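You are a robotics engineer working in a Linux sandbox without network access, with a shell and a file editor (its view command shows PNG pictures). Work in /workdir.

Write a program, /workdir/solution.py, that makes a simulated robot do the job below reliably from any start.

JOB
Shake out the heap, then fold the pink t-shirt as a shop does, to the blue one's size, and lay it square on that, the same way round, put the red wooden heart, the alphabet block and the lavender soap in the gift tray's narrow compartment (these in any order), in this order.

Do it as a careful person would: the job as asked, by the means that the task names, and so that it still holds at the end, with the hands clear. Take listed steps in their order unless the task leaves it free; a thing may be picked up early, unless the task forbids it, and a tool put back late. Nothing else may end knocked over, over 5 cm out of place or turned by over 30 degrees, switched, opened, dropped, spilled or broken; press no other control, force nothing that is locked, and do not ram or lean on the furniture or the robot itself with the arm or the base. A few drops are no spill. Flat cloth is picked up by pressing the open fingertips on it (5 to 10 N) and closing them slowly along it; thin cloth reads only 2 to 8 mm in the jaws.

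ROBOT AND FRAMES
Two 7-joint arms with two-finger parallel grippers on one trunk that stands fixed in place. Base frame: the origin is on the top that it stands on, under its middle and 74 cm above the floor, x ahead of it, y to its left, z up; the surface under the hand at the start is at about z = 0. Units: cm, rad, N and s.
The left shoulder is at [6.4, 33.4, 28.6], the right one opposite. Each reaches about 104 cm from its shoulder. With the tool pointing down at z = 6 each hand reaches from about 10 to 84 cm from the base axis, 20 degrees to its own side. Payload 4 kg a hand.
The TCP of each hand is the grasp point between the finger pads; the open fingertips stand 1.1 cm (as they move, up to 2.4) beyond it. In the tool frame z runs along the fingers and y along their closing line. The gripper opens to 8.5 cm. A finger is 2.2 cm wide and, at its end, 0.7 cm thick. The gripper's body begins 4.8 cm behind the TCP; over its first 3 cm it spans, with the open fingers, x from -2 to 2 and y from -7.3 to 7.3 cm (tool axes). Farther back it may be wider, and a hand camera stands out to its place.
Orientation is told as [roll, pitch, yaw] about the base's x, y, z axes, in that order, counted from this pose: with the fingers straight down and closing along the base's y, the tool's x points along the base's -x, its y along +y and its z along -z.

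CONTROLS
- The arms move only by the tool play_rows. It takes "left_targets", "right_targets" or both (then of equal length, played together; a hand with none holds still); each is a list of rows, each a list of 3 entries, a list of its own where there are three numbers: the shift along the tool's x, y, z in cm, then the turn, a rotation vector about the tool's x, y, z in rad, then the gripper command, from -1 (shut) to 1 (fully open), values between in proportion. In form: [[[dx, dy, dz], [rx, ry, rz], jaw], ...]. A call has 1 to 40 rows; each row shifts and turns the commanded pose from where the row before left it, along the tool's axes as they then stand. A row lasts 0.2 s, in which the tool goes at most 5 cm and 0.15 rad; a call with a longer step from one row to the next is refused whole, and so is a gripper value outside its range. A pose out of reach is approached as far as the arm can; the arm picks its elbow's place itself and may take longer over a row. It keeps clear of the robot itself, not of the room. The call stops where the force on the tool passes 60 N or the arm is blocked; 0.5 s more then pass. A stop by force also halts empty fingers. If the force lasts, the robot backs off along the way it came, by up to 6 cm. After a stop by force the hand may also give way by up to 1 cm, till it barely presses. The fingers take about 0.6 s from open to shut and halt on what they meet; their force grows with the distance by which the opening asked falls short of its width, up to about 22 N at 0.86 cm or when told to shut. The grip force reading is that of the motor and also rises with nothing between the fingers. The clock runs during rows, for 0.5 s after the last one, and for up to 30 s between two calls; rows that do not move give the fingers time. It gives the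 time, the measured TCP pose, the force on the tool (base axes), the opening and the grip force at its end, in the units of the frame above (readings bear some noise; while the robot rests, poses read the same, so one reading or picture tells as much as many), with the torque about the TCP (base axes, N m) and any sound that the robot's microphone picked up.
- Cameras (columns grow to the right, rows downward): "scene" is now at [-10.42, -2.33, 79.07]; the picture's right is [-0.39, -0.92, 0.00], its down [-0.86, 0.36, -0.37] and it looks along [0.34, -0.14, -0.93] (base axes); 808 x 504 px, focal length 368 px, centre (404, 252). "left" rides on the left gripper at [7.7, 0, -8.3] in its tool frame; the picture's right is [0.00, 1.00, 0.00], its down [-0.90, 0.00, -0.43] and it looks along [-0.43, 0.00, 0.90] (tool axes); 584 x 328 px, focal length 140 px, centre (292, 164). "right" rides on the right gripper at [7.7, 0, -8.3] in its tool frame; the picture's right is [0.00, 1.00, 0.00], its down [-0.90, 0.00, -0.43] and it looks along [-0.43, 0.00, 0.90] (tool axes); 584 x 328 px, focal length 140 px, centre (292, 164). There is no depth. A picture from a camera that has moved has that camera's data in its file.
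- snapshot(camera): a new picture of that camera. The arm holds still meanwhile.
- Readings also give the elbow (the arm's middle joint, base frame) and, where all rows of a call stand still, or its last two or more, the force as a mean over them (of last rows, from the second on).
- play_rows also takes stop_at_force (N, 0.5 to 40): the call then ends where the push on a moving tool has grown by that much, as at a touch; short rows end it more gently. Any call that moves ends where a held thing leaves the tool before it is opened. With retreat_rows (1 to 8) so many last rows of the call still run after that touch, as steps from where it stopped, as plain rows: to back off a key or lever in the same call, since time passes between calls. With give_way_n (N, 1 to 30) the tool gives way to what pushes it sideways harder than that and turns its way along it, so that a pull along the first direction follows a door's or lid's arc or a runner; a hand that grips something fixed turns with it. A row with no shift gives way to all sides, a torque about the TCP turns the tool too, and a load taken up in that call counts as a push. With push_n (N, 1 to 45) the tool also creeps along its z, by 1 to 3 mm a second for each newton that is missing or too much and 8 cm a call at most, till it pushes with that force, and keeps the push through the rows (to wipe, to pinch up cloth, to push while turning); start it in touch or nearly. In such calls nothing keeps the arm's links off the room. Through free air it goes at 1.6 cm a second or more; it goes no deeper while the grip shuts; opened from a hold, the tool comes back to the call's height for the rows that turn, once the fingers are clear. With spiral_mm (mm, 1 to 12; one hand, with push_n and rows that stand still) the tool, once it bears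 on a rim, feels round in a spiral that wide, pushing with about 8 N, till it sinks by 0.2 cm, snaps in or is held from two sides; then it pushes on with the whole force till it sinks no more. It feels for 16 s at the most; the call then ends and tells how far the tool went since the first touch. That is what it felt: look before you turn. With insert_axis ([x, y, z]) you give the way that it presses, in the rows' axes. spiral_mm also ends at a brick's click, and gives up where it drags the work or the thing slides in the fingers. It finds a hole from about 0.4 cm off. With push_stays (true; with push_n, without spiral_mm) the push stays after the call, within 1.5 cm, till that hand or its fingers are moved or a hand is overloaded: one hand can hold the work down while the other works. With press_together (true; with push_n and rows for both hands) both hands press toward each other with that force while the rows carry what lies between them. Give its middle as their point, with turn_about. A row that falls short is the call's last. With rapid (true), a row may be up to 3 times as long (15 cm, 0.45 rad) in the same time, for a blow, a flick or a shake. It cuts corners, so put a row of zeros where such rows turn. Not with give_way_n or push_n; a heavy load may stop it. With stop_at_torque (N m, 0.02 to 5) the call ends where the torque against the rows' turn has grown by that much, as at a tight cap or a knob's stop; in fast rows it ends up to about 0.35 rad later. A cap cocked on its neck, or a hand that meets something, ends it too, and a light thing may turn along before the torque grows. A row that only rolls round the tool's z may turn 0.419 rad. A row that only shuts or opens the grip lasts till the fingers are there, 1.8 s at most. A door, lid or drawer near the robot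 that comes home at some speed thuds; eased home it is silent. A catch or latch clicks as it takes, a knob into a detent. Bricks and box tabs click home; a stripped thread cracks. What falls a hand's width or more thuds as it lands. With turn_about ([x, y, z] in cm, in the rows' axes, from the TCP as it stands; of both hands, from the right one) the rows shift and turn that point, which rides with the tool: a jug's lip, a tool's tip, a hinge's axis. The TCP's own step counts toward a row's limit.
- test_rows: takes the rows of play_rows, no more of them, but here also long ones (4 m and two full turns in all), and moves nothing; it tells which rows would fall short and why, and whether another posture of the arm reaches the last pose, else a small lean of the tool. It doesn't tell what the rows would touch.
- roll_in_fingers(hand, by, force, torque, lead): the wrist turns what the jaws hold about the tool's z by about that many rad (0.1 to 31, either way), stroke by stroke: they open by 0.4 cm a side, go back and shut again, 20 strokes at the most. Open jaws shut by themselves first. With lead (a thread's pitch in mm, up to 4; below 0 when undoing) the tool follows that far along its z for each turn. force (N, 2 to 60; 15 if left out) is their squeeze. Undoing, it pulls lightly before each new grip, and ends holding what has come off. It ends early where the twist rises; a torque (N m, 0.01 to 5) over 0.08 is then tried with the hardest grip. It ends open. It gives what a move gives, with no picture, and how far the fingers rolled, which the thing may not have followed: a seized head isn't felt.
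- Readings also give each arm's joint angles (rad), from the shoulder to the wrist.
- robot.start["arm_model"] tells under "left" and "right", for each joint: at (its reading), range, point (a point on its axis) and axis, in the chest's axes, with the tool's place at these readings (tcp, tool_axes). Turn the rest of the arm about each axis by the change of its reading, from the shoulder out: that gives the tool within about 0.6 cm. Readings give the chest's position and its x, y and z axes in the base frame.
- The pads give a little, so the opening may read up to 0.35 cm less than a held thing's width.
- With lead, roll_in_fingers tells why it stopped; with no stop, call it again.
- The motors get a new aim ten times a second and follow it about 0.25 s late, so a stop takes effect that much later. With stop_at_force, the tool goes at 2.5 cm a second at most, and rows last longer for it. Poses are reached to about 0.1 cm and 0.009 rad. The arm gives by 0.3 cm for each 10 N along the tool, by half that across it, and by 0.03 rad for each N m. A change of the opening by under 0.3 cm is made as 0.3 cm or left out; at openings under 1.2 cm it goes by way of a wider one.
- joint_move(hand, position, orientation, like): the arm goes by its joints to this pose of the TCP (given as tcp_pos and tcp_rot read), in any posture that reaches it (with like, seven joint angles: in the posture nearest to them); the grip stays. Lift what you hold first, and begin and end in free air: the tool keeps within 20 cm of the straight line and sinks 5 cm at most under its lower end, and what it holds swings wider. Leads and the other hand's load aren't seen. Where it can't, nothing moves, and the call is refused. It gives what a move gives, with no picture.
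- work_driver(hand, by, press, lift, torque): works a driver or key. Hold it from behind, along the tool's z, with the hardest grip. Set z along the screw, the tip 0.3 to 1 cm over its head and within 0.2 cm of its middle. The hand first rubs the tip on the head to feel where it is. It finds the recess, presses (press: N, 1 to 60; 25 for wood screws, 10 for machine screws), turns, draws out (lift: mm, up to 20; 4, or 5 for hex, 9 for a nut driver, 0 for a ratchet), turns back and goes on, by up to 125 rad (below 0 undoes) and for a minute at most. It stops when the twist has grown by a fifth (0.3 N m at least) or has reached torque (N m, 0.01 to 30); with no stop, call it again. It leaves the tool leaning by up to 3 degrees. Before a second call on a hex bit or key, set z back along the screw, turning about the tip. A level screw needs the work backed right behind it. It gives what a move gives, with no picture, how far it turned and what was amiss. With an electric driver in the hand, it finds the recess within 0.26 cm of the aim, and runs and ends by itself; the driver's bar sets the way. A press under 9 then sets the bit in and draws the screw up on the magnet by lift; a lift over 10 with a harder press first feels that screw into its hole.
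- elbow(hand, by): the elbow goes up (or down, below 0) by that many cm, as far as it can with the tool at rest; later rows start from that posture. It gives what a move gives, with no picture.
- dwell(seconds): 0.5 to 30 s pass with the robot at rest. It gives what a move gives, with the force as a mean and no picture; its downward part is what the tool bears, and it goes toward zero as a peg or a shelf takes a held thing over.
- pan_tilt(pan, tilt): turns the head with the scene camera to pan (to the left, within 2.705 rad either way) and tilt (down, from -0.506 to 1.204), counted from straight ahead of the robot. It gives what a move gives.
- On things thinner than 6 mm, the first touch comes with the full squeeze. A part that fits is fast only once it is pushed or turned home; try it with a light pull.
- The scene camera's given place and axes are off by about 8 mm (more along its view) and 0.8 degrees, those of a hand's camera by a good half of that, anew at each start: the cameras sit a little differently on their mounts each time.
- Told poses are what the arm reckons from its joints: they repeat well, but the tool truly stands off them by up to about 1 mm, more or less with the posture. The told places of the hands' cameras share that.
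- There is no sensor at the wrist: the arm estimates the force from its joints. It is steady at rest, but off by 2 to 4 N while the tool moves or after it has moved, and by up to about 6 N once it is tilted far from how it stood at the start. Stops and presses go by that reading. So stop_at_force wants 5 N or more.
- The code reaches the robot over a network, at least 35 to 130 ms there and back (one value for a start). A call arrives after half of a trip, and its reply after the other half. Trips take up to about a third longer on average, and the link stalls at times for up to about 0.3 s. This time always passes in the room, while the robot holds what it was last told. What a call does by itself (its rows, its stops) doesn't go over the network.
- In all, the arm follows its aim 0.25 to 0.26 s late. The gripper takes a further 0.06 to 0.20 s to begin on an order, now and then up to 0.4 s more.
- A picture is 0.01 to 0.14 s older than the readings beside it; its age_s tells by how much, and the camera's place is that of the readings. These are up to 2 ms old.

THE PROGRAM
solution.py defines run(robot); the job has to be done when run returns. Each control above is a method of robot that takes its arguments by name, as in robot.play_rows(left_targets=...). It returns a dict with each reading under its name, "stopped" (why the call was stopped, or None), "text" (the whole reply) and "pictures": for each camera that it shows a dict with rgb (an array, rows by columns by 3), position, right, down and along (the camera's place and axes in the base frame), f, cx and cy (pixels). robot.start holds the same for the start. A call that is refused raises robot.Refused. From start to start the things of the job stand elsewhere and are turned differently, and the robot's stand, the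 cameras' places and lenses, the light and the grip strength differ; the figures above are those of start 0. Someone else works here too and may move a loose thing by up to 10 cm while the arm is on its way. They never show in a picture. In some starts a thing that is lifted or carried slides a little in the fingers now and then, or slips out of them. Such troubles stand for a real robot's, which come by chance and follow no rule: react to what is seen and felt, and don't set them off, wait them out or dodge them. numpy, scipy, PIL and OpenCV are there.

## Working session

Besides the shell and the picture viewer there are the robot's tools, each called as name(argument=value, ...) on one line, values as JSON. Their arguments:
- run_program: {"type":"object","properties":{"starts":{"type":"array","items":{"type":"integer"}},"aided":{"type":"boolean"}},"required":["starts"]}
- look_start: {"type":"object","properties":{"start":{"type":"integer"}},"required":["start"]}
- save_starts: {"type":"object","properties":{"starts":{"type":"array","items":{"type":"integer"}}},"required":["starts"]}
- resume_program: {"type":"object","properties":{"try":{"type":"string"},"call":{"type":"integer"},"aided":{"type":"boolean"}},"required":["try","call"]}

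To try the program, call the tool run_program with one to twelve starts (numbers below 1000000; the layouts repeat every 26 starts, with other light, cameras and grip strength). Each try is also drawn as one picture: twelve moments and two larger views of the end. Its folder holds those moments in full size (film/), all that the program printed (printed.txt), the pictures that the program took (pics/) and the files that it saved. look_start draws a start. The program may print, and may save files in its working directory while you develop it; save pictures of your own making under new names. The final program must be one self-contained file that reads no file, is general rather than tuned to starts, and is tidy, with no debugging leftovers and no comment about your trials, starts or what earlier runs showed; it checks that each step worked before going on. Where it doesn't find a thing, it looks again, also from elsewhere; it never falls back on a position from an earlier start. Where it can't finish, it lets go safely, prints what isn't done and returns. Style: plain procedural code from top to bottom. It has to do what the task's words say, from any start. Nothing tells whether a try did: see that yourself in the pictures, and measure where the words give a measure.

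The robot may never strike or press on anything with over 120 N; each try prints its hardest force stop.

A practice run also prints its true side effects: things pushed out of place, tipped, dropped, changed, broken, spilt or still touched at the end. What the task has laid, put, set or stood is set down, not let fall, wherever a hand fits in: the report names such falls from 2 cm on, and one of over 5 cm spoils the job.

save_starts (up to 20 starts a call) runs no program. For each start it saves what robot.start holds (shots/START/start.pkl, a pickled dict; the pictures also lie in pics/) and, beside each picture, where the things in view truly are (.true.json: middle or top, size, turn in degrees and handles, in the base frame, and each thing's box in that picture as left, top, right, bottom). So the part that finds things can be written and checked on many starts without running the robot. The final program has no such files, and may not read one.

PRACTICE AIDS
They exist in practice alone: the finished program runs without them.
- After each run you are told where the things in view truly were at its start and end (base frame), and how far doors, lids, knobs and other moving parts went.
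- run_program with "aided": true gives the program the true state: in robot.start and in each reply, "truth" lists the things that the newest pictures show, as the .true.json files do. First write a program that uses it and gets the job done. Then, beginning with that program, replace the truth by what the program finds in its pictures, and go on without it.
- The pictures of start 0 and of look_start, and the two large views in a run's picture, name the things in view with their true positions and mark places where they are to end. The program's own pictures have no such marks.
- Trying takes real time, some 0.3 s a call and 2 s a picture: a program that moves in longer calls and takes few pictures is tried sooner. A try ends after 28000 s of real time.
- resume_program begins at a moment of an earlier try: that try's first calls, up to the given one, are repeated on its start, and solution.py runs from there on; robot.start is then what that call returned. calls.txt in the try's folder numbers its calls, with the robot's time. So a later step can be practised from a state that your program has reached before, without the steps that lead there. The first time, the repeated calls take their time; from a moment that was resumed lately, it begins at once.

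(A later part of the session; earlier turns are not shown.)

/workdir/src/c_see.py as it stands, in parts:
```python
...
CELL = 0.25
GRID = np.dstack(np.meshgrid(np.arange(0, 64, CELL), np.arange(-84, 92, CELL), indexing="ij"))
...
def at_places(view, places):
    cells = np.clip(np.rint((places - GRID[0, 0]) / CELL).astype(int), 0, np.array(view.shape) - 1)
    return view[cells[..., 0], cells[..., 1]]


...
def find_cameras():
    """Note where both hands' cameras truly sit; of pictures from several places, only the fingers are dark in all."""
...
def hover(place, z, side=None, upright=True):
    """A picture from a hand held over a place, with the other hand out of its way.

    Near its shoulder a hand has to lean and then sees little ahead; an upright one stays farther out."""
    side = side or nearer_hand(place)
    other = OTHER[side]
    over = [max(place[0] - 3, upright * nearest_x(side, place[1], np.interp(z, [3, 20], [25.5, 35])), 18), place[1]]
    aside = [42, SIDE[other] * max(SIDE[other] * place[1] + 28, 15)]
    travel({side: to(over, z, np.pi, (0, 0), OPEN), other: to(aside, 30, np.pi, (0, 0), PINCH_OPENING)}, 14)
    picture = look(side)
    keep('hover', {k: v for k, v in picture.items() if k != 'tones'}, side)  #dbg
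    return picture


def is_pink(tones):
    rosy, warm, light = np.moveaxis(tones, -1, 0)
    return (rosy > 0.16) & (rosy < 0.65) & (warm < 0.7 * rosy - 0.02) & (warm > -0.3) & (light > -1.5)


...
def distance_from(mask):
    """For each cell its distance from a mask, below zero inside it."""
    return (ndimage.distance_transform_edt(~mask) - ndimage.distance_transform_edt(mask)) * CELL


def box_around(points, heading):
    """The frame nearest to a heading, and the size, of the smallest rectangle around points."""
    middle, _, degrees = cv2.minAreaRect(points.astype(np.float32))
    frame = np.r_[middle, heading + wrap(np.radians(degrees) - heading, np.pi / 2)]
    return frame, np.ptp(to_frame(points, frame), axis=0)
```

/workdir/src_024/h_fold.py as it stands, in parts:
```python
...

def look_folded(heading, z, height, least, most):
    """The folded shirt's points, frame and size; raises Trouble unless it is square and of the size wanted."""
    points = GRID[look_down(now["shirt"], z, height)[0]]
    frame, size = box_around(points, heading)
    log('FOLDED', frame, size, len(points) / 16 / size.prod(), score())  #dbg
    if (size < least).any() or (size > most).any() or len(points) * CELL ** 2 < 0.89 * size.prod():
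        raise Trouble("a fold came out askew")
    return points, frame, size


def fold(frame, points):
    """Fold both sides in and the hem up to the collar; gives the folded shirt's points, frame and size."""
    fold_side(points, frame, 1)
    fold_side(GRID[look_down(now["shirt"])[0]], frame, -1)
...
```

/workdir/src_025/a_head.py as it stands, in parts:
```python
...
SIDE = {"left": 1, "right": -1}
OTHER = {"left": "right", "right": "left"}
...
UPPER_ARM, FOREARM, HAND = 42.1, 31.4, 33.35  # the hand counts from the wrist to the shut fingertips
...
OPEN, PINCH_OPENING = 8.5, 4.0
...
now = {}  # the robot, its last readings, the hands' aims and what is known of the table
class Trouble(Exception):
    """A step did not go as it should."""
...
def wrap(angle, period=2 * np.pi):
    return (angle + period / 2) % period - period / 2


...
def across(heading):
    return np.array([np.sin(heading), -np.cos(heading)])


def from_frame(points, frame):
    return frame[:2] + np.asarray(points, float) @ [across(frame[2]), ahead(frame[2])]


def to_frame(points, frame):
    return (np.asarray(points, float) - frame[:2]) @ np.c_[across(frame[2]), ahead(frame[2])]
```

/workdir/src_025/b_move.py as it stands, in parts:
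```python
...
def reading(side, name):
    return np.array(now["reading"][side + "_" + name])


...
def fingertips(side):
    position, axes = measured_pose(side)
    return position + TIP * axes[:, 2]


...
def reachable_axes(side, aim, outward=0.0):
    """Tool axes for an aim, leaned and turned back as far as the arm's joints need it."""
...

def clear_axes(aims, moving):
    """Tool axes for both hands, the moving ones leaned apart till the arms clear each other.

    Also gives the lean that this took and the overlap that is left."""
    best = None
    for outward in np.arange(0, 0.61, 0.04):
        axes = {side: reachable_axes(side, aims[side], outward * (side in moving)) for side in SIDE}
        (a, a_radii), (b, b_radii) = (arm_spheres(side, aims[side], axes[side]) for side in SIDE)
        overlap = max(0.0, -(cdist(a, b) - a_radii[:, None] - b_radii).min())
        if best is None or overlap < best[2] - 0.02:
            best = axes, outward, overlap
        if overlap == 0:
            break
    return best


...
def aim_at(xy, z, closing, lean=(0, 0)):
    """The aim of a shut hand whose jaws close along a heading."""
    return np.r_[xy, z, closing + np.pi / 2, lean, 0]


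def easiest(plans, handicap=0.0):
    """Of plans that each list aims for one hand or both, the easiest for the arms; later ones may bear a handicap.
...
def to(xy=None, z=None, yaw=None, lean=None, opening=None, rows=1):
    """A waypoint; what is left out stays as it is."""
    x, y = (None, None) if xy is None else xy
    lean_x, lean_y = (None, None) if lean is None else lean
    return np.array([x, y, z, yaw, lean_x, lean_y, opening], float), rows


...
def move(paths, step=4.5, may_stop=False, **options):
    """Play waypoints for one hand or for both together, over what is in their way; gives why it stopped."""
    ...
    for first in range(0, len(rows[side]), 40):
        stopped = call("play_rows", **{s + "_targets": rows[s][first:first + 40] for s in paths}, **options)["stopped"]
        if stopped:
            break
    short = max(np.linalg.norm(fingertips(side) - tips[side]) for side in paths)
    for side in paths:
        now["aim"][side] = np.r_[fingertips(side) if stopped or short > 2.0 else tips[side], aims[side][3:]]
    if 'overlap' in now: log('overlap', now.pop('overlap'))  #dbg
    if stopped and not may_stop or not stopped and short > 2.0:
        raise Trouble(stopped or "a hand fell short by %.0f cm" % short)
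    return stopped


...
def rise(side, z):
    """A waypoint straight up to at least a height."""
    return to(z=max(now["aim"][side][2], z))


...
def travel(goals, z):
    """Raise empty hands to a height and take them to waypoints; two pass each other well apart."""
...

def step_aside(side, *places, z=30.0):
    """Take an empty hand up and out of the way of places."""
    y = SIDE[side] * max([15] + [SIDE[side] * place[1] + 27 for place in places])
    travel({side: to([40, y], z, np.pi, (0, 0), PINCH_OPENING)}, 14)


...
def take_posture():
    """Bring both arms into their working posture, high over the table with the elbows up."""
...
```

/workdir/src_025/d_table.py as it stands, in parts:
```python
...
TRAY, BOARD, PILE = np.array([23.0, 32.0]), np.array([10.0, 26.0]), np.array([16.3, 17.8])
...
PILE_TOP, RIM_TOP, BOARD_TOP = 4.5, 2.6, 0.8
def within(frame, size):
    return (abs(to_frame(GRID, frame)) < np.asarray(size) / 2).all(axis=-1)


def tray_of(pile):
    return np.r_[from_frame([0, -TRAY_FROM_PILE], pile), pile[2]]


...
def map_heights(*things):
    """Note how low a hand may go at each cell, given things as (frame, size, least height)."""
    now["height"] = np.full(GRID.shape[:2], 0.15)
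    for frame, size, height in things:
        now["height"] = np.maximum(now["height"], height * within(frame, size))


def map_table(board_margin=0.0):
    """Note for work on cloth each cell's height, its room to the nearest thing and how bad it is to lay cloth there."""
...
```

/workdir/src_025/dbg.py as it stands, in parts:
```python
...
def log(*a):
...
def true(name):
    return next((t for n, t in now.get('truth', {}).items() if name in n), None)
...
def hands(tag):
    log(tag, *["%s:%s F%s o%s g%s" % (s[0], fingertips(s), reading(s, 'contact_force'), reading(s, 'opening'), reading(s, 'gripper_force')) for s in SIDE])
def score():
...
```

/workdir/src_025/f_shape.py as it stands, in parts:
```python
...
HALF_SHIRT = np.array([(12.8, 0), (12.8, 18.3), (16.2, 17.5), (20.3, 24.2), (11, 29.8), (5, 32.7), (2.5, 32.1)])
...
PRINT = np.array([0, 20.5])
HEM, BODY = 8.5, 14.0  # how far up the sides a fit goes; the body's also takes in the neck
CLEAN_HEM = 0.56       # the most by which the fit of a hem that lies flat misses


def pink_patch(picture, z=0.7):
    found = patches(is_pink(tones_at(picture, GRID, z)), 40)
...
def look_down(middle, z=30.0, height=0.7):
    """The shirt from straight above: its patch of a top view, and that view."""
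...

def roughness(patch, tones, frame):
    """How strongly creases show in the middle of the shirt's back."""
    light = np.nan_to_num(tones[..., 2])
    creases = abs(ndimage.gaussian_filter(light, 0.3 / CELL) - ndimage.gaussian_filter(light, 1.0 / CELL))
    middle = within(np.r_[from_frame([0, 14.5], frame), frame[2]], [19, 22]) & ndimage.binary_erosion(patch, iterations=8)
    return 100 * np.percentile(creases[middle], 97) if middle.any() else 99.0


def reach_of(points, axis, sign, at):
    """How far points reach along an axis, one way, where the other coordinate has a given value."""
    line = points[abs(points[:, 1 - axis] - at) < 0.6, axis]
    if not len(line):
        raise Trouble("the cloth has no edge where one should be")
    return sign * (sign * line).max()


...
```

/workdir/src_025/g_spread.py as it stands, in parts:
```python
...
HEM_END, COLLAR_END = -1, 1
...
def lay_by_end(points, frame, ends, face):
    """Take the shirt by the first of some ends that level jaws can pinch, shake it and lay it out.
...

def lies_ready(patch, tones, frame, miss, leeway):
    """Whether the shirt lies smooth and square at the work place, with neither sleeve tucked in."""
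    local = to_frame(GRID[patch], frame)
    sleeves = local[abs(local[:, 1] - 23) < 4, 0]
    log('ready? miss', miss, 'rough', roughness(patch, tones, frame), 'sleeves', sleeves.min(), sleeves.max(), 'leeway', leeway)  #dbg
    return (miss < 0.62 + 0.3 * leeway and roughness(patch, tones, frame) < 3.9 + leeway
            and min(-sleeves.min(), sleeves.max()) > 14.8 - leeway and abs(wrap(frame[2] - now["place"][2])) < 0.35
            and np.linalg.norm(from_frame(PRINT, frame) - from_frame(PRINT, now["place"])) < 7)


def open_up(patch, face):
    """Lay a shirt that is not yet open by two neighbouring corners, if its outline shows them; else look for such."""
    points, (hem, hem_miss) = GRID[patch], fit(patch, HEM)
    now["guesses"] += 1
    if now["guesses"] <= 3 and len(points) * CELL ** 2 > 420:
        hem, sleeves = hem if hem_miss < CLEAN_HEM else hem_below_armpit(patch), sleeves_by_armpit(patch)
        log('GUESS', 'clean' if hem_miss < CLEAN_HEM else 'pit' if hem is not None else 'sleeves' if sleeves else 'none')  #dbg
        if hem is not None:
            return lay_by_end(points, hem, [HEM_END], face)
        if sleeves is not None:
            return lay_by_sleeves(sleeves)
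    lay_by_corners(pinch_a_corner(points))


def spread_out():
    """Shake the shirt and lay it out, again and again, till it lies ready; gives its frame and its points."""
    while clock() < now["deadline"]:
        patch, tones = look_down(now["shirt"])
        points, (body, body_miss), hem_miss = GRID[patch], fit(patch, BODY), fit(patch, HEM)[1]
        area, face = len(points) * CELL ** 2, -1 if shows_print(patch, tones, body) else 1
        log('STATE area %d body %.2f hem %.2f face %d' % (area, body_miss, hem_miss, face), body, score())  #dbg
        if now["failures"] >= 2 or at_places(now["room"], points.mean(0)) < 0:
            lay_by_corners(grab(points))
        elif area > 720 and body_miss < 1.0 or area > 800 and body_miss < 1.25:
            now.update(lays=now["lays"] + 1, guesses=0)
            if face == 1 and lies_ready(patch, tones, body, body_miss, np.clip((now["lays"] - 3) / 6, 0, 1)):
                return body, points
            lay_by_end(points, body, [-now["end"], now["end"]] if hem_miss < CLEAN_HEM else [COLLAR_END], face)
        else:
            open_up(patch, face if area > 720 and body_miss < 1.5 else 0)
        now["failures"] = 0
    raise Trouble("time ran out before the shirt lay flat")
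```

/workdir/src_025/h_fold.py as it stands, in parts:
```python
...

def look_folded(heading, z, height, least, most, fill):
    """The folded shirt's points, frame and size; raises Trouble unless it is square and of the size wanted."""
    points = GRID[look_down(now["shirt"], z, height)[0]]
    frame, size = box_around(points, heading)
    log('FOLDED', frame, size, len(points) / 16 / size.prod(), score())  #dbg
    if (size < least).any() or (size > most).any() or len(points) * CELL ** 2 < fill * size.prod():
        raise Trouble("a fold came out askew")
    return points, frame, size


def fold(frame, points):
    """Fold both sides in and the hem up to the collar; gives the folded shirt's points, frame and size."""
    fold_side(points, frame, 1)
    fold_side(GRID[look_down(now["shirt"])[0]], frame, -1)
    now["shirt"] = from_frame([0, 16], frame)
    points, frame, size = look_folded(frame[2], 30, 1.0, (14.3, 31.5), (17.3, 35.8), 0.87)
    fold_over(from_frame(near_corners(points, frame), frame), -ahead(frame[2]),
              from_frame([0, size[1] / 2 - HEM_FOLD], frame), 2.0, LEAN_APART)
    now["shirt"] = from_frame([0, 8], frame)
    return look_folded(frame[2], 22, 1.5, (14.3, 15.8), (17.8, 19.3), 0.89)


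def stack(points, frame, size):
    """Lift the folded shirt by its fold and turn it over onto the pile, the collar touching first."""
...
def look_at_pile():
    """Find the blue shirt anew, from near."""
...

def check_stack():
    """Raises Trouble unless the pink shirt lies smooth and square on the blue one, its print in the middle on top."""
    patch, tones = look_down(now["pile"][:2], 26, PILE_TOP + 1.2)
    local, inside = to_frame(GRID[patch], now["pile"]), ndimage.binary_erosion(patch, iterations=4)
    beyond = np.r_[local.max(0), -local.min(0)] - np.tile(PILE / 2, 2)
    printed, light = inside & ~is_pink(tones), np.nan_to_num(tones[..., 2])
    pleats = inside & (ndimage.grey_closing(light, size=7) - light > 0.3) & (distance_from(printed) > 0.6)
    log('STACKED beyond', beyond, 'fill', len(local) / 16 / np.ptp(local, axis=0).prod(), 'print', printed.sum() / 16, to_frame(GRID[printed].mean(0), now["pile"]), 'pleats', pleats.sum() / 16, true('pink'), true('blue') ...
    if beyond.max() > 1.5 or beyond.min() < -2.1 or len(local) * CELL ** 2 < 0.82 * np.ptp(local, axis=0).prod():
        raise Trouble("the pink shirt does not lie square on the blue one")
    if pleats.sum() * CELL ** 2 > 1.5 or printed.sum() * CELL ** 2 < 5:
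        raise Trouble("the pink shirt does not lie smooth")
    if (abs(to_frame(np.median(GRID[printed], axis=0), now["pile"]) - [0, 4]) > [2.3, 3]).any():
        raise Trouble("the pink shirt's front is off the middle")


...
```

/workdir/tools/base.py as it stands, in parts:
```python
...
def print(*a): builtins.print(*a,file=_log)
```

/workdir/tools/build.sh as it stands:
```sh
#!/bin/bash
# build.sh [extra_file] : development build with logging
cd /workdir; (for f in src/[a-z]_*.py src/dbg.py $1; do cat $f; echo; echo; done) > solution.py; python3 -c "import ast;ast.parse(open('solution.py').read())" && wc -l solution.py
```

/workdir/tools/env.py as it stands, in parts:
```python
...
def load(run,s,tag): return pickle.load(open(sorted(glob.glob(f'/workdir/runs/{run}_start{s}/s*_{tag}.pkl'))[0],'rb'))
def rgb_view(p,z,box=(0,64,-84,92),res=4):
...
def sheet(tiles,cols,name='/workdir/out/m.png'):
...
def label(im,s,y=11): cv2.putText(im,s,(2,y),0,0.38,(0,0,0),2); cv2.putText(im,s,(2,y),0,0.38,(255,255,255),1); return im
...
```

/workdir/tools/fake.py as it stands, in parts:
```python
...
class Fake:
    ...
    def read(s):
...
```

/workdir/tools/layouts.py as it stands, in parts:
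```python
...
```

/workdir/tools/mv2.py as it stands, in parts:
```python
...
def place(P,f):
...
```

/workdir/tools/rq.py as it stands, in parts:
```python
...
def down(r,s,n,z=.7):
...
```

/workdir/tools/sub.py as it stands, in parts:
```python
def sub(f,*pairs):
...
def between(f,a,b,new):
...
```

View /workdir/runs/025_start58/film.png

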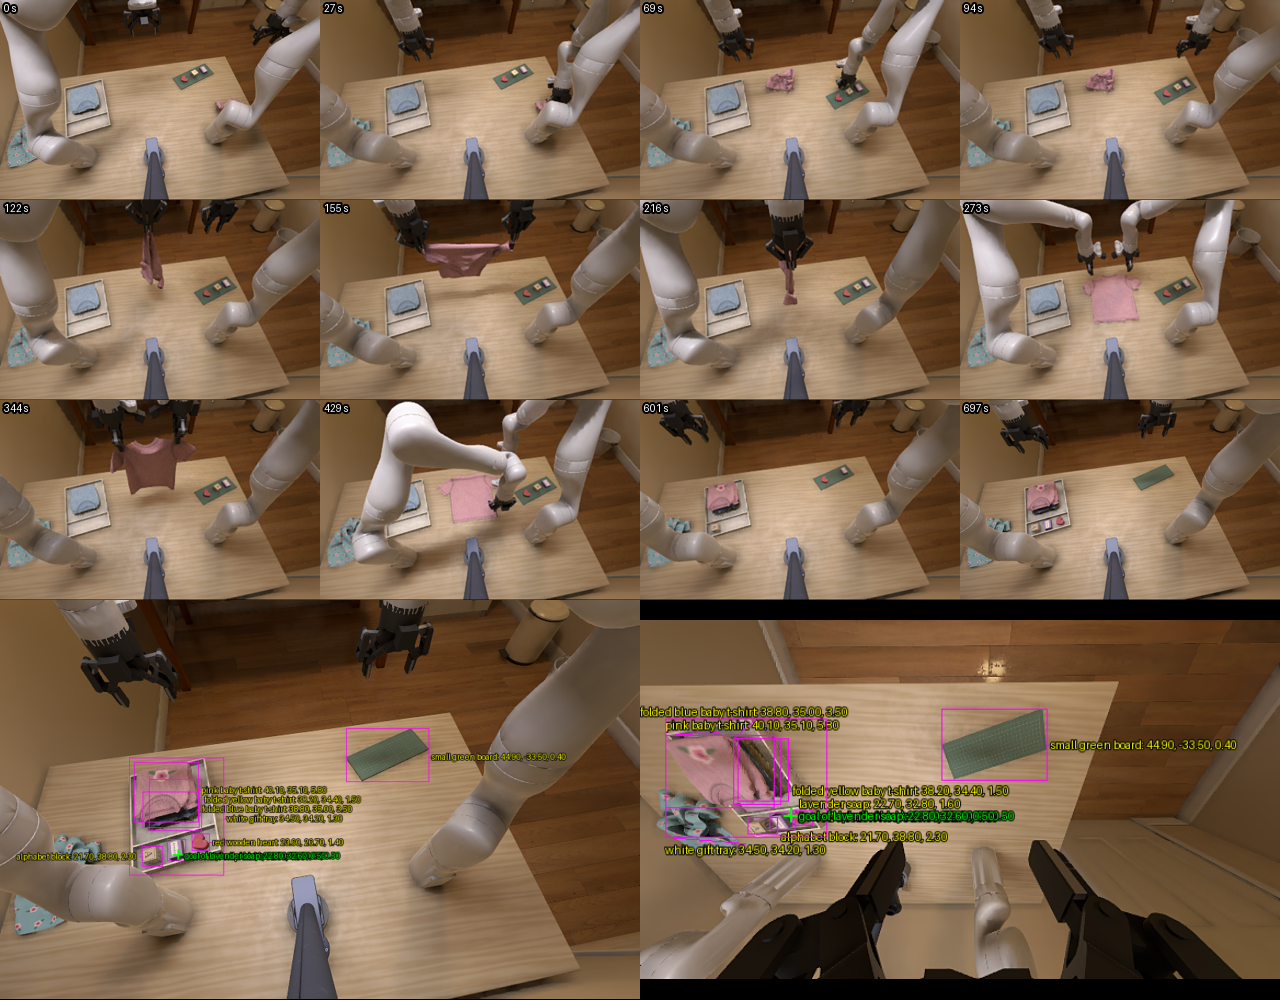

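```bash
cd /workdir; for s in 52 58 76 77; do grep -h " item " runs/025_start$s/log.txt | cut -c1-130 | awk 'NR%2==0'; done; cat tools/fake.py | cut -c1-200 | head -70
```

```text
[193 393] item block right [ 42.4 -32.3   1.5   3.2   0.    0.    0. ] [23.3 28.2  1.5  3.2  0.   0.   0. ] 0.03
[211 432] item soap right [ 34.6 -32.1   1.5   4.7   0.    0.    0. ] [23.5 22.   1.5  3.2  0.   0.   0. ] 0.06
[229 470] item heart right [ 50.1 -32.4   1.5   4.7   0.    0.    0. ] [23.6 15.6  1.5  3.2  0.   0.   0. ] 0.06
[294 558] item block right [ 44.7 -33.9   1.5   3.6   0.    0.    0. ] [20.9 38.9  1.5  3.3  0.   0.   0. ] 0.09
[325 622] item soap right [ 47.  -41.7   1.5   3.4   0.    0.    0. ] [22.  32.7  1.5  3.3  0.   0.   0. ] 0.03
[343 662] item heart right [ 42.  -26.2   1.5   3.1   0.    0.    0. ] [22.9 26.4  1.5  3.3  0.   0.   0. ] 0.03
[234 458] item block right [ 27.6 -27.1   1.5   3.3   0.    0.    0. ] [22.  34.1  1.5  3.5  0.   0.   0. ] 0.1
[266 518] item soap left [ 20.1 -27.4   1.5   1.6   0.    0.    0. ] [24.  28.6  1.5  3.5  0.   0.   0. ] 0.11
[291 559] item soap right [24.9 -8.3  1.5  2.8  0.   0.   0. ] [24.5 28.3  1.5  3.5  0.   0.   0. ] 0.04
[309 597] item heart right [ 34.8 -26.9   1.5   4.7   0.    0.    0. ] [26.8 22.2  1.5  3.5  0.   0.   0. ] 0.04
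[326 626] item heart right [ 34.8 -26.9   1.5   4.7   0.    0.    0. ] [26.8 22.2  1.5  3.5  0.   0.   0. ] 0.04
[158 299] item block left [ 26.6 -18.9   1.5   1.8   0.    0.    0. ] [19.3 48.4  1.5  3.5  0.   0.   0. ] 0.11
[180 341] item soap left [ 34.  -18.1   1.5   1.6   0.    0.    0. ] [21.6 42.4  1.5  3.5  0.   0.   0. ] 0.15
[198 378] item heart left [ 19.3 -19.5   1.5   1.6   0.    0.    0. ] [23.8 36.4  1.5  3.5  0.   0.   0. ] 0.11
# dry run of solution.py on a kinematic stand-in, to catch coding errors before a real try: fake.py layout
import sys,pickle,glob,os,numpy as np,cv2
from scipy.spatial.transform import Rotation as Ro
os.chdir('/workdir'); exec(open('tools/layouts.py').read()); S=int(sys.argv[1]); T=things(S)
os.makedirs(f'/tmp/fk{S}',exist_ok=True); os.chdir(f'/tmp/fk{S}'); G={}; exec(open('/workdir/solution.py').read(),G)
G['keep']=lambda tag,*a: open("s%03d_%s.pkl"%(G['now']['n'],tag),'w').close()
ff=G['from_frame']; C=G['CORNERS']; SH=G['SHIRT']
tray=np.r_[T['tray']['centre'][:2],np.radians(T['tray']['yaw']-90)]; pile=np.r_[ff([0,4.3],tray),tray[2]]
b=T['small green board']; W=dict(board=np.r_[b['centre'][:2],np.radians(b['yaw']-90)])
W['pink']=np.array(T['pink baby t-shirt']['centre'][:2])+C*8; W['pz']=3
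for n,k in (('heart',7.7),('block',0),('soap',-7.7)): W[n]=np.r_[ff([0,k],W['board']),W['board'][2],.8]
def after(name,f):
    g=G[name]
    def h(*a,**k):
        r=g(*a,**k); f(r,*a); return r
    G[name]=h
def setp(P,z=.7): W['pink']=P; W['pz']=z
after('lay_as_rope',lambda r,*a:setp(ff([(-6,-4),(6,-4),(6,20),(2,30),(-2,30),(-6,20)],r)))
def laid(r,frame,length):
    if length<26: setp(ff([(-12.8,-21),(12.8,-21),(12.8,-3),(19,-2),(19,2),(-19,2),(-19,-2),(-12.8,-3)],frame))
    elif length<28: setp(ff(SH-[0,27],frame))
    else: setp(ff([0,2]-SH,frame))
after('lay_down',laid)
after('fold_side',lambda r,p,f,s:(W.update(f=f),setp(ff(np.c_[np.clip(SH[:,0],-30 if s>0 else -7.8,7.8),SH[:,1]],f))))
after('fold_over',lambda r,*a:len(a)>4 and setp(ff(C*[7.8,8.6]+[0,24],W['f']),1.5))
after('stack',lambda r,*a:setp(ff(C*[7.8,8.6],pile),6))
class Fake:
    class Refused(Exception): pass
    def __init__(s):
        s.p={'left':np.array([45.,20,37]),'right':np.array([40.,-40,34])}; s.R={h:G['FINGERS_DOWN'].copy() for h in s.p}; s.o={h:8.5 for h in s.p}; s.t=0; s.has={}; s.start=s.read()
    def read(s):
        r=dict(clock=s.t,stopped=None,text='')
        for h in s.p: r.update({h+'_tcp_pos':s.p[h].copy(),h+'_tcp_rot':Ro.from_matrix(s.R[h]@G['FINGERS_DOWN']).as_euler('xyz'),h+'_opening':max(s.o[h],3.6 if h in s.has else .4),h+'_contact_force':n
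        return r
    def joint_move(s,hand,position,orientation,like): s.p[hand]=np.array(position); s.R[hand]=Ro.from_euler('xyz',orientation).as_matrix()@G['FINGERS_DOWN']; return s.read()
    def play_rows(s,**k):
        for h in s.p:
            rows=k.get(h+'_targets',[]); assert len(rows)<=40
            for d,r,j in rows:
                assert np.linalg.norm(d)<=(15 if k.get('rapid') else 5) and np.linalg.norm(r)<=.15+.3*bool(k.get('rapid')),(d,r)
                v=s.R[h]@d; s.p[h]=s.p[h]+v; s.R[h]=s.R[h]@Ro.from_rotvec(r).as_matrix(); s.o[h]=(j+1)*4.25; tip=s.p[h]+2.4*s.R[h][:,2]
                if tip[2]<1.2 and abs(s.o[h]-3)<.1 and (abs(G['to_frame'](tip[:2],W['board']))<[6.1,14.1]).all() and v[:2]@(W['board'][:2]-tip[:2])>0:
                    for n in ('board','heart','block','soap'): W[n][:2]+=v[:2]
                if s.o[h]>3.7: s.has.pop(h,0)
                for n in ('heart','block','soap'):
                    if s.o[h]==0 and tip[2]<2 and np.linalg.norm(tip[:2]-W[n][:2])<1.5: s.has[h]=n
                if h in s.has: W[s.has[h]][[0,1,3]]=tip
        s.t+=.5+.2*max(len(k.get(h+'_targets',[])) for h in s.p); return s.read()
    def dwell(s,**k): return s.read()
    def snapshot(s,camera):
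        r=s.read(); R=s.R[camera]; p=dict(position=s.p[camera]+R@[7.7,0,-8.3],right=R@[0,1,0],down=R@[-.9,0,-.43],along=R@[-.43,0,.9],f=140,cx=292,cy=164)
        im=np.full((328*3,584*3,3),(90,50,20),np.uint8)
        def poly(P,z,m,t,l=0):
            P=np.vstack([np.linspace(a,b,12) for a,b in zip(P,np.roll(P,-1,0))]); u,v=G['project'](p,np.c_[P,np.full(len(P),z)]); t+=.3
            cv2.fillPoly(im,[np.int32(np.c_[u*3+1,v*3+1].clip(-9000,9000))],(np.exp([(m+t)/2,0,(m-t)/2])*150*np.exp(l)-4).clip(0,255).tolist())
        poly(np.array([(5,-72),(54.5,-72),(54.5,85),(5,85)]),0,0,0)
        poly(ff(C*[11.5,16],tray),2.6,0,0,.25); poly(ff(C*[11,3.7]+[0,-11.8],tray),2.6,0,0); poly(ff(C*[11,11.5]+[0,4],tray),2.6,0,0)
        poly(ff(C*[8.15,8.9],pile),4.2,.05,-.5); poly(ff(C*[5,13],W['board']),.8,-.3,-.3,-.5)
        poly(ff(C*[2.3,2],W['heart']),W['heart'][3]+1.2,.9,.6,-.3); poly(ff(C*[2.5,1.8],W['soap']),W['soap'][3]+1.5,.3,-.4)
        poly(ff(C*1.8,W['block']),W['block'][3]+3.4,0,.1,.3); poly(ff(C*.5,W['block']),W['block'][3]+3.4,0,-.3,-.7)
        poly(W['pink'],W['pz'],.37,0)
        if W['pz']==6: poly(ff(C*1.5+[0,4],pile),6,-.1,.1)
        pass; p['rgb']=cv2.resize(im,(584,328),interpolation=cv2.INTER_AREA); r['pictures']={camera:p}; return r
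G['run'](Fake()); print('END', {k:np.round(v,1) for k,v in W.items() if k in('board','heart','block','soap')}, b['centre'], tray)
```

```bash
cd /workdir; cat > /tmp/v.py <<'E'
exec(open('/workdir/tools/env.py').read())
tiles=[]
for s in (52,54,55,58,60,62,65,67,70,73,76,77):
    things,truth,tint=load('025',s,'survey'); a=rgb_view(things[0],0,(0,64,0,110),2.5); b=rgb_view(things[1],0,(0,64,-110,0),2.5); im=np.hstack([a,b])
    for y in (60,70,80,90,-60,-70,-80,-90): cv2.line(im,(int((110-y)*2.5),0),(int((110-y)*2.5),14),(255,255,255),1)
    tiles.append(label(im,str(s),30))
sheet(tiles,3)
E
python3 /tmp/v.py
cat > tools/p1.py <<'E'
def show(tag):
    r = now['reading']
    log(tag, 'R', fingertips('right'), 'aim', now['aim']['right'][:3], 'eR', reading('right', 'elbow'), 'eL', reading('left', 'elbow'), 'jR', np.round(reading('right', 'joint angles'), 2).tolist(), [l for l in r['text'].split('\n') if 'short' in l or 'block' in l or 'reach' in l])
def run(robot):
    now.update(robot=robot, reading=robot.start, aim={}, tint={}, offset={})
    map_heights(); take_posture(); find_cameras()
    for park in ((40, 61, 30), (28, 60, 22)):
        travel({'left': to(park[:2], park[2], np.pi, (0, 0), 4)}, 14)
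        move({'right': [to([27, 12], 12, 3.5), to(z=6), to([22, 34])]}); show('low')
        for z in (9, 12, 15):
            try: move({'right': [to(z=z)]})
            except Trouble as e: log('T', e)
            show('z%d' % z)
        move({'right': [to(z=6), to([27, 12])]}, may_stop=True)
E
tools/build.sh tools/p1.py
```

```text
(640, 1650, 3)
1560 solution.py
```

run_program(starts=[76])

```text
start 76: the program ran to its end; ended at 43 s after 24 calls; force stops 0; side effects: none; picture: runs/026_start76/film.png
truly, at the start (base frame, cm): pink baby t-shirt middle [36.3, 1.5, 3.0], its own corners (two of the hem, then the upper outer ends) [[37.8, -1.3, 0.1], [31.5, -3.8, 0.2], [28.6, -1.9, 0.1], [42.5, 6.8, 0.2]], the middle of its top edge [32.7, 0.3, 3.4], 22% lying open; red wooden heart middle [35.0, -26.4, 1.7], turned 92.0 degrees; gift tray's narrow compartment top [24.1, 28.6, 0.5], turned 111.0 degrees; alphabet block middle [27.2, -26.6, 2.6], turned 98.0 degrees; lavender soap middle [19.6, -26.8, 1.9], turned 87.0 degrees; small green board middle [27.2, -26.6, 0.4], turned 92.0 degrees
truly, at the end (base frame, cm): pink baby t-shirt middle [36.3, 1.5, 3.0], its own corners (two of the hem, then the upper outer ends) [[37.8, -1.3, 0.1], [31.5, -3.8, 0.2], [28.6, -1.9, 0.1], [42.5, 6.8, 0.2]], the middle of its top edge [32.7, 0.3, 3.4], 22% lying open; red wooden heart middle [35.0, -26.4, 1.7], turned 92.0 degrees; gift tray's narrow compartment top [24.1, 28.6, 0.5], turned 111.0 degrees; alphabet block middle [27.2, -26.6, 2.6], turned 98.0 degrees; lavender soap middle [19.6, -26.8, 1.9], turned 87.0 degrees; white gift tray middle [35.1, 32.8, 1.3], turned 111.0 degrees; rose-print napkin middle [21.0, 67.3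, 1.8], its own corners [[24.1, 60.5, 0.1], [33.5, 69.9, 0.3], [10.0, 70.1, 0.1], [13.5, 59.7, 0.2]], 27% lying open; folded blue baby t-shirt middle [39.1, 34.6, 3.5], turned 112.0 degrees; folded yellow baby t-shirt middle [38.7, 33.9, 1.5], turned 111.0 degrees; small green board middle [27.2, -26.6, 0.4], turned 92.0 degrees
```

```bash
cd /workdir; cat runs/026_start76/log.txt | cut -c1-420
```

```text
[12 20] camera mm left [-1.2 -1.6  5.8]
[12 20] camera mm right [-1.6  4.9 -2.3]
[14 28] low R [21.9 34.   6.1] aim [22. 34.  6.] eR [17.8  3.6 45.8] eL [16.3 40.8 68.6] jR [1.27, 1.15, -0.23, 0.64, 0.22, 1.37, -1.05] []
[15 28] z9 R [22.  34.1  9. ] aim [22. 34.  9.] eR [17.7  2.9 47.2] eL [16.4 40.8 68.6] jR [1.27, 1.12, -0.24, 0.63, 0.21, 1.4, -1.05] []
[16 29] z12 R [22. 34. 12.] aim [22. 34. 12.] eR [17.3  2.2 48.6] eL [16.4 40.8 68.6] jR [1.27, 1.08, -0.23, 0.61, 0.21, 1.44, -1.05] []
[17 30] z15 R [22.  34.1 15. ] aim [22. 34. 15.] eR [17.3  1.2 50.4] eL [16.4 40.8 68.6] jR [1.27, 1.03, -0.24, 0.62, 0.2, 1.44, -1.04] []
[20 37] low R [21.9 34.   6. ] aim [22. 34.  6.] eR [17.8  3.5 45.8] eL [11.  38.2 70. ] jR [1.27, 1.15, -0.24, 0.65, 0.22, 1.36, -1.06] []
[21 38] z9 R [22.  34.1  9. ] aim [22. 34.  9.] eR [17.6  3.  47. ] eL [11.1 38.2 70. ] jR [1.27, 1.12, -0.24, 0.62, 0.22, 1.41, -1.05] []
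[22 39] z12 R [22. 34. 12.] aim [22. 34. 12.] eR [17.5  2.2 48.6] eL [11.  38.2 70. ] jR [1.27, 1.08, -0.24, 0.61, 0.21, 1.44, -1.05] []
[23 40] z15 R [22. 34. 15.] aim [22. 34. 15.] eR [17.1  1.2 50.5] eL [11.  38.2 70. ] jR [1.27, 1.03, -0.24, 0.63, 0.21, 1.44, -1.05] []
```

View /workdir/out/m.png

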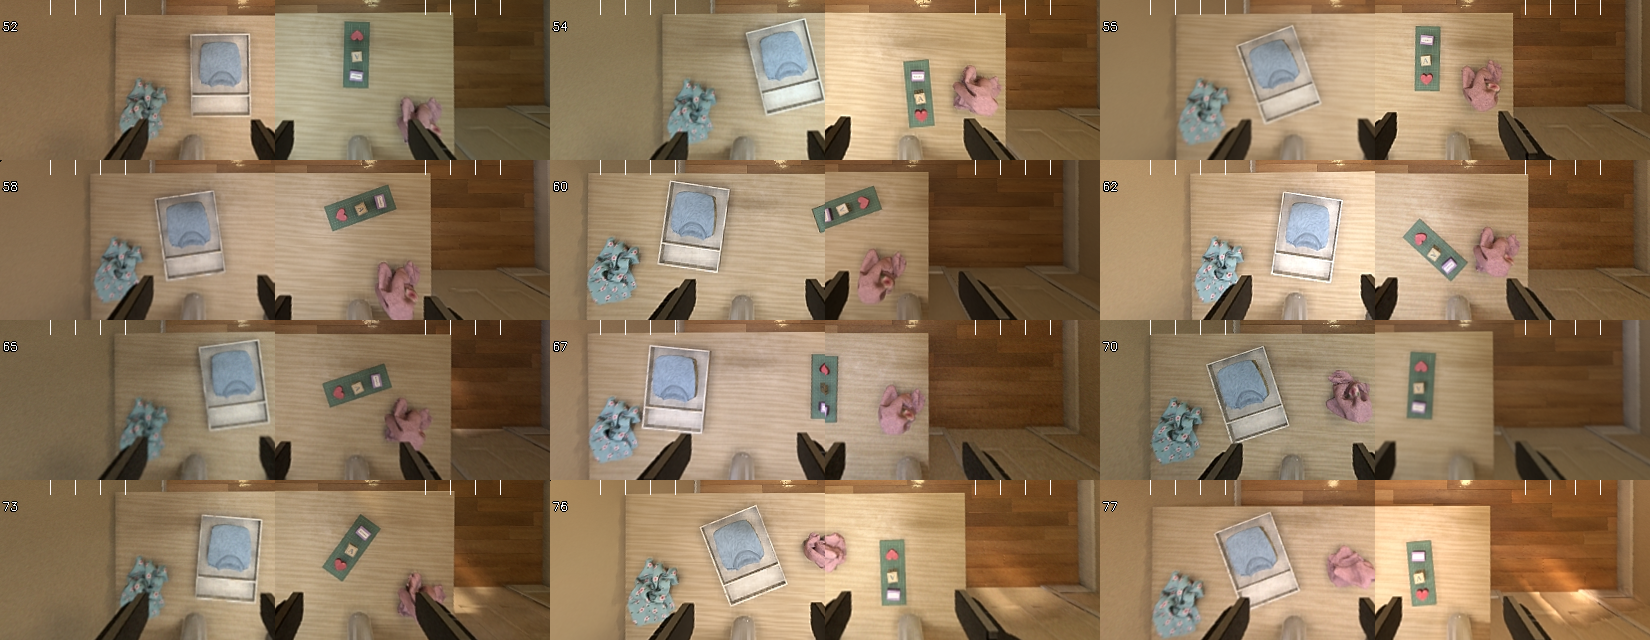

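```bash
cd /workdir; cat > /tmp/v.py <<'E'
sys_argv=None
exec(open('/workdir/tools/rq.py').read())
def seams(patch,tones):
    light=ndimage.gaussian_filter(np.nan_to_num(tones[...,2]),.7)
    return np.clip(ndimage.grey_closing(light,size=6)-light,0,.2)*patch
for a in "52:179 54:175 54:335 55:172 58:268 70:173 70:329 73:317 76:220 77:144".split():
    s,n=a.split(':'); patch,tones,t,p=down('025',s,int(n),5.7); b=pickle.load(open(f'runs/025_start{s}/s{n}_down.pkl','rb'))[1]['folded blue baby t-shirt']; pile=np.r_[b['centre'][:2],np.radians(b['yaw']-90)]
    S=seams(ndimage.binary_erosion(patch,iterations=2),tones); xs=np.linspace(-4.2,4.2,15)
    best=max((at_places(S,from_frame(np.c_[xs+x,y-c*xs**2+sl*xs],pile)).mean(),x,y,c) for x in np.arange(-5,5.1,.25) for y in np.arange(-6,2,.25) for sl in (-.12,0,.12) for c in (.15,))
    L=to_frame(GRID[patch],pile); row=L[abs(L[:,1]-3)<1,0]
    print(a,np.round(best,2),'neck',to_frame(t['neck'][:2],pile),'beyond',np.r_[L.max(0),-L.min(0)]-np.tile(PILE/2,2),'mid@3 %.1f w %.1f'%((row.min()+row.max())/2,np.ptp(row)))
for a in "52:165 54:161 54:321 55:158 58:254 70:159 70:315 73:303 76:206 77:130 55:308 65:216 65:356 67:187 73:163".split():
    s,n=a.split(':'); patch,tones,t,p=down('025',s,int(n),1.5); fr,size=box_around(GRID[patch],0)
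    light=np.nan_to_num(tones[...,2]); cr=abs(ndimage.gaussian_filter(light,.3/CELL)-ndimage.gaussian_filter(light,1/CELL)); m=ndimage.binary_erosion(patch,iterations=6)&(to_frame(GRID,fr)[...,1]<3.5)
    print(a,size,'fill %.2f'%(patch.sum()/16/size.prod()),'cr',100*np.percentile(cr[m],[90,97]),'top',t['top_z'])
E
python3 /tmp/v.py
```

```text
52:179 [ 0.09 -1.75 -3.    0.15] neck [-2.04 -7.97] beyond [ 1.91 -0.51  1.36  0.85] mid@3 0.4 w 17.0
54:175 [ 0.12 -2.75 -2.25  0.15] neck [-3.63 -6.72] beyond [ 0.86  0.7   1.45 -1.16] mid@3 -0.6 w 17.3
54:335 [ 0.11 -2.25 -2.75  0.15] neck [-2.37 -7.86] beyond [ 1.35  0.46  2.67 -0.31] mid@3 -0.7 w 18.1
55:172 [ 0.07  1.5  -1.25  0.15] neck [ 1.44 -6.27] beyond [ 1.53  1.54 -1.   -0.89] mid@3 0.9 w 16.0
58:268 [ 0.1  -1.25 -2.    0.15] neck [-1.11 -7.22] beyond [ 0.09  0.8   0.34 -0.51] mid@3 -0.0 w 15.5
70:173 [ 0.11  1.   -2.5   0.15] neck [ 0.4  -6.86] beyond [ 1.82  0.37 -0.32 -0.87] mid@3 0.4 w 16.3
70:329 [ 0.09  1.25 -1.75  0.15] neck [ 0.46 -6.67] beyond [ 1.45  1.23  1.76 -0.3 ] mid@3 -0.0 w 18.1
73:317 [ 0.09 -2.25  0.    0.15] neck [-1.88 -4.88] beyond [ 1.77  2.13  0.34 -1.8 ] mid@3 0.6 w 16.9
76:220 [ 0.12  1.75 -2.5   0.15] neck [ 1.16 -7.26] beyond [ 1.36  0.7  -0.58  0.08] mid@3 0.9 w 15.9
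77:144 [ 0.09  1.   -2.75  0.15] neck [ 0.41 -7.01] beyond [ 0.99  0.62  1.14 -0.31] mid@3 0.3 w 16.8
52:165 [17.   17.75] fill 0.94 cr [4.83 6.33] top 3.6
54:161 [16.04 17.62] fill 0.91 cr [5.1 7.2] top 3.7
54:321 [15.96 17.23] fill 0.90 cr [4.24 6.19] top 3.3
55:158 [15.4  17.04] fill 0.95 cr [4.45 5.72] top 4.1
58:254 [16.  17.5] fill 0.96 cr [4.13 5.39] top 4.1
70:159 [15.66 17.43] fill 0.93 cr [5.23 6.74] top 3.8
70:315 [16.75 17.25] fill 0.90 cr [6.91 9.79] top 4.7
73:303 [16.76 18.49] fill 0.90 cr [5.36 7.84] top 4.3
76:206 [15.82 17.16] fill 0.95 cr [3.9  4.71] top 3.6
77:130 [16.06 17.34] fill 0.92 cr [6.83 9.09] top 4.1
55:308 [15.42 18.06] fill 0.87 cr [12.37 22.33] top 6.2
65:216 [17.5  16.75] fill 0.89 cr [ 9.85 14.25] top 5.6
65:356 [16.7  17.61] fill 0.88 cr [5.47 7.05] top 3.9
67:187 [16.27 17.64] fill 0.88 cr [5.44 7.11] top 4.2
73:163 [15.88 18.23] fill 0.88 cr [3.62 4.84] top 4.1
```

```bash
cd /workdir; python3 - <<'E'
exec(open('/workdir/tools/sub.py').read())
between('src/f_shape.py','def roughness','def reach_of','''def roughness(patch, tones, middle):
    """How strongly creases show in a middle part of the cloth."""
    light = np.nan_to_num(tones[..., 2])
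    creases = abs(ndimage.gaussian_filter(light, 0.3 / CELL) - ndimage.gaussian_filter(light, 1.0 / CELL))
    middle = middle & ndimage.binary_erosion(patch, iterations=8)
    return 100 * np.percentile(creases[middle], 97) if middle.any() else 99.0


def collar_seam(patch, tones, frame, level, curve):
    """The middle of the collar's seam, a dark arc near a level of a frame, and how dark it is."""
    light = ndimage.gaussian_filter(np.nan_to_num(tones[..., 2]), 0.7)
    lines = np.clip(ndimage.grey_closing(light, size=6) - light, 0, 0.2) * ndimage.binary_erosion(patch)
    xs = np.linspace(-4.4, 4.4, 15)
    arcs = np.array([np.c_[x + xs, level + y + slope * xs + curve * xs ** 2] for x, y, slope in
                     itertools.product(np.linspace(-4.5, 4.5, 37), np.linspace(-2.5, 2.5, 21), np.linspace(-0.12, 0.12, 5))])
    darkness = at_places(lines, from_frame(arcs, frame)).mean(axis=1)
    return arcs[darkness.argmax(), len(xs) // 2], darkness.max()


def corner_missing(points, frame):
    """By how much the worse corner of the hem is tucked under."""
    x, y = to_frame(points, frame).T
    return HALF_SHIRT[0, 0] - min((x - y).max(), (-x - y).max())


''')
sub('src/f_shape.py','CLEAN_HEM = 0.56       # the most by which the fit of a hem that lies flat misses\n','''CLEAN_HEM = 0.56       # the most by which the fit of a hem that lies flat misses
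CLEAN_CORNER = 2.1     # the most that is missing at its corners
BACK_SEAM, FRONT_SEAM = (30.2, 0.075), (-2.0, -0.15)  # the collar's level and curve: lying flat, and on the pile
''')
between('src/g_spread.py','def lies_ready','def open_up','''def lies_ready(patch, tones, frame, miss, neck):
    """Whether the shirt lies smooth and square at the work place, with no sleeve or corner tucked in."""
    leeway, local = np.clip((now["lays"] - 4) / 6, 0, 1), to_frame(GRID[patch], frame)
    sleeves = local[abs(local[:, 1] - 23) < 4, 0]
    rough = roughness(patch, tones, within(np.r_[from_frame([0, 14.5], frame), frame[2]], [19, 22]))
    log('ready? miss', miss, 'rough', rough, 'sleeves', sleeves.min(), sleeves.max(), 'corner', corner_missing(GRID[patch], frame), 'neck', neck, 'leeway', leeway)  #dbg
    return (miss < 0.62 + 0.3 * leeway and rough < 3.9 + leeway and abs(neck[0]) < 2.4 + leeway
            and corner_missing(GRID[patch], frame) < CLEAN_CORNER + leeway
            and min(-sleeves.min(), sleeves.max()) > 14.8 - leeway and abs(wrap(frame[2] - now["place"][2])) < 0.35
            and np.linalg.norm(from_frame(PRINT, frame) - from_frame(PRINT, now["place"])) < 7)


''')
sub('src/g_spread.py','''            if face == 1 and lies_ready(patch, tones, body, body_miss, np.clip((now["lays"] - 3) / 6, 0, 1)):
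                return body, points
            lay_by_end(points, body, [-now["end"], now["end"]] if hem_miss < CLEAN_HEM else [COLLAR_END], face)
''','''            neck = collar_seam(patch, tones, body, *BACK_SEAM)[0]
            if face == 1 and lies_ready(patch, tones, body, body_miss, neck):
                return body - [0, 0, neck[0] / neck[1]], points
            clean = hem_miss < CLEAN_HEM and corner_missing(points, body) < CLEAN_CORNER + 0.4
            lay_by_end(points, body, [-now["end"], now["end"]] if clean else [COLLAR_END], face)
''')
between('src/h_fold.py','def look_folded','def fold(','''def look_folded(heading, z, height, least, most):
    """The folded shirt's points, frame and size; raises Trouble unless it is square and of the size wanted."""
    patch, tones = look_down(now["shirt"], z, height)
    frame, size = box_around(GRID[patch], heading)
    log('FOLDED', frame, size, patch.sum() / 16 / size.prod(), roughness(patch, tones, within(frame, [12, 7])), score())  #dbg
    if (size < least).any() or (size > most).any() or patch.sum() * CELL ** 2 < 0.86 * size.prod():
        raise Trouble("a fold came out askew")
    if size[1] < 25 and roughness(patch, tones, within(frame, [12, 7])) > 13:
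        raise Trouble("a fold came out rumpled")
    return GRID[patch], frame, size


''')
sub('src/h_fold.py','(17.3, 35.8), 0.87)','(17.5, 35.8))','(17.8, 19.3), 0.89)','(18.0, 19.3))')
between('src/h_fold.py','def check_stack',None,'''def tuck_in(place):
    """With the side of the fingers, sweep what sticks out at a place of the pile's frame in onto the pile."""
    pile, out = now["pile"], np.sign(place[0]) * across(now["pile"][2])
    edge = from_frame([0, np.clip(place[1], -5.3, 5.3)], pile) + out * PILE[0] / 2
    start = edge + out * (abs(place[0]) - PILE[0] / 2 + 2.4)
    (side, (aim,)), = easiest([{side: [aim_at(start, 4, pile[2])]} for side in SIDE])[1].items()
    step_aside(OTHER[side], start)
    map_heights((tray_of(pile), TRAY + 2, RIM_TOP + 0.3))
    move({side: [rise(side, 14), to(start, 14, aim[3], (0, 0), 5.0), to(z=RIM_TOP + 0.4)]})
    move({side: [to(edge + 2.0 * out, RIM_TOP + 0.7), to(edge + 0.8 * out, PILE_TOP - 0.1, rows=4)]}, step=0.8)
    hands('tucked')  #dbg
    move({side: [to(edge + 2.5 * out, rows=2), to(z=14)]})
    map_table()


def square_stack():
    """Tuck in what sticks out at the sides of the pile; gives the pink shirt's patch and the view of it."""
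    for tucks_left in (3, 2, 1, 0):
        patch, tones = look_down(now["pile"][:2], 26, PILE_TOP + 0.8)
        local = to_frame(GRID[patch], now["pile"])
        farthest = local[abs(local[:, 0]).argmax(), 0]
        log('SIDES', np.r_[local.max(0), -local.min(0)] - np.tile(PILE / 2, 2))  #dbg
        if not tucks_left or not 1.0 < abs(farthest) - PILE[0] / 2 < 5:
            return patch, tones
        tuck_in([farthest, local[abs(local[:, 0] - farthest) < 0.8, 1].mean()])


def check_stack(patch, tones):
    """Raises Trouble unless the pink shirt lies smooth and square on the blue one, its collar in the middle on top."""
    local, inside = to_frame(GRID[patch], now["pile"]), ndimage.binary_erosion(patch, iterations=4)
    beyond, size = np.r_[local.max(0), -local.min(0)] - np.tile(PILE / 2, 2), np.ptp(local, axis=0)
    printed, light = inside & ~is_pink(tones), np.nan_to_num(tones[..., 2])
    pleats = inside & (ndimage.grey_closing(light, size=7) - light > 0.3) & (distance_from(printed) > 0.6)
    collar, darkness = collar_seam(patch, tones, now["pile"], *FRONT_SEAM)
    log('STACKED beyond', beyond, 'fill', len(local) / 16 / size.prod(), 'print', printed.sum() / 16, 'collar', collar, darkness, 'pleats', pleats.sum() / 16, true('pink'), true('blue'))  #dbg
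    if (beyond.max() > 1.5 or beyond.min() < -2.0 or abs(size - PILE).max() > 2.2
            or len(local) * CELL ** 2 < 0.83 * size.prod()):
        raise Trouble("the pink shirt does not lie square on the blue one")
    if pleats.sum() * CELL ** 2 > 1.5 or printed.sum() * CELL ** 2 < 5:
        raise Trouble("the pink shirt does not lie smooth")
    if darkness < 0.04 or abs(collar[0]) > 2.1:
        raise Trouble("the pink shirt's collar is not in the middle")


def lay_shirt_on_pile():
    folded = fold(*spread_out())
    look_at_pile()
    stack(*folded)
    check_stack(*square_stack())
''')
sub('src/b_move.py','''def clear_axes(aims, moving):''','''def leftmost():
    """How far to the left a hand may go: only so far beyond the tray is the room known to be free."""
    return now["pile"][1] + 22 if "pile" in now else 46


def clear_axes(aims, moving):''',
'''    best = None
    for outward in np.arange(0, 0.61, 0.04):
        axes = {side: reachable_axes(side, aims[side], outward * (side in moving)) for side in SIDE}
''','''    best, most = None, {"left": max((leftmost() + 5 - aims["left"][1]) / HAND - aims["left"][5], 0), "right": 1}
    for outward in np.arange(0, 0.61, 0.04):
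        axes = {side: reachable_axes(side, aims[side], min(outward, most[side]) * (side in moving)) for side in SIDE}
''',
'''def step_aside(side, *places, z=30.0):
    """Take an empty hand up and out of the way of places."""
    y = SIDE[side] * max([15] + [SIDE[side] * place[1] + 27 for place in places])
    travel({side: to([40, y], z, np.pi, (0, 0), PINCH_OPENING)}, 14)
''','''def aside(side, *places, z=30.0):
    """The waypoint at which an empty hand is up and out of the way of places."""
    y = SIDE[side] * max([15] + [SIDE[side] * place[1] + 27 for place in places])
    return to([42, min(y, leftmost())], z, np.pi, (0, 0), PINCH_OPENING)


def step_aside(side, *places, z=30.0):
    travel({side: aside(side, *places, z=z)}, 14)
''',
'''    if stopped and not may_stop or''','''    if stopped and not may_stop or not stopped and short > 1.0: log('SHORT', short, [(s, reading(s, 'elbow'), np.round(reading(s, 'joint angles'), 2).tolist(), fingertips(s)) for s in SIDE], now['reading']['text'][:300])  #dbg
    if stopped and not may_stop or''')
sub('src/c_see.py','''    other = OTHER[side]
    over =''','''    over =''','''    aside = [42, SIDE[other] * max(SIDE[other] * place[1] + 28, 15)]
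    travel({side: to(over, z, np.pi, (0, 0), OPEN), other: to(aside, 30, np.pi, (0, 0), PINCH_OPENING)}, 14)
''','''    travel({side: to(over, z, np.pi, (0, 0), OPEN), OTHER[side]: aside(OTHER[side], place)}, 14)
''')
sub('src/dbg.py','''s F%s o%s g%s" % (s[0], fingertips(s), reading(s, 'contact_force'), reading(s, 'opening'), reading(s, 'gripper_force'))''','''s F%s o%s j3 %.2f" % (s[0], fingertips(s), reading(s, 'contact_force'), reading(s, 'opening'), reading(s, 'joint angles')[2])''')
E
grep -n "def hands" -A2 src/dbg.py; cat tools/fk.sh; sed -n '/def read/,/return r/p' tools/fake.py | cut -c150-400
```

```text
18:def hands(tag):
19-    log(tag, *["%s:%s F%s o%s j3 %.2f" % (s[0], fingertips(s), reading(s, 'contact_force'), reading(s, 'opening'), reading(s, 'joint angles')[2]) for s in SIDE])
20-def score():
f() { python3 tools/fake.py $1 2>&1 | grep -E "place|pair|TROUBLE|Error|overlap|clock" | sed -E 's/^\[[0-9 ]+\] //; s/\[ *[-0-9.]+ +[-0-9.]+ +[-0-9.]+ +[-0-9.]+ +([-0-9.]+) +([-0-9.]+) +[-0-9.]+ *\]/(\1,\2)/g; s/pair//; s/tilt/t/; s/overlap/ov/' | tr '\n' '|' | cut -c1-300 | sed "s/^/$1 /"; echo; }
export -f f; echo $@ | tr ' ' '\n' | xargs -P2 -I{} bash -c "f {} > /tmp/fk_{}.txt"; for l in $@; do cat /tmp/fk_$l.txt; done | grep .


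[h],3.6 if h in s.has else .4),h+'_contact_force':np.zeros(3),h+'_gripper_force':10})
```

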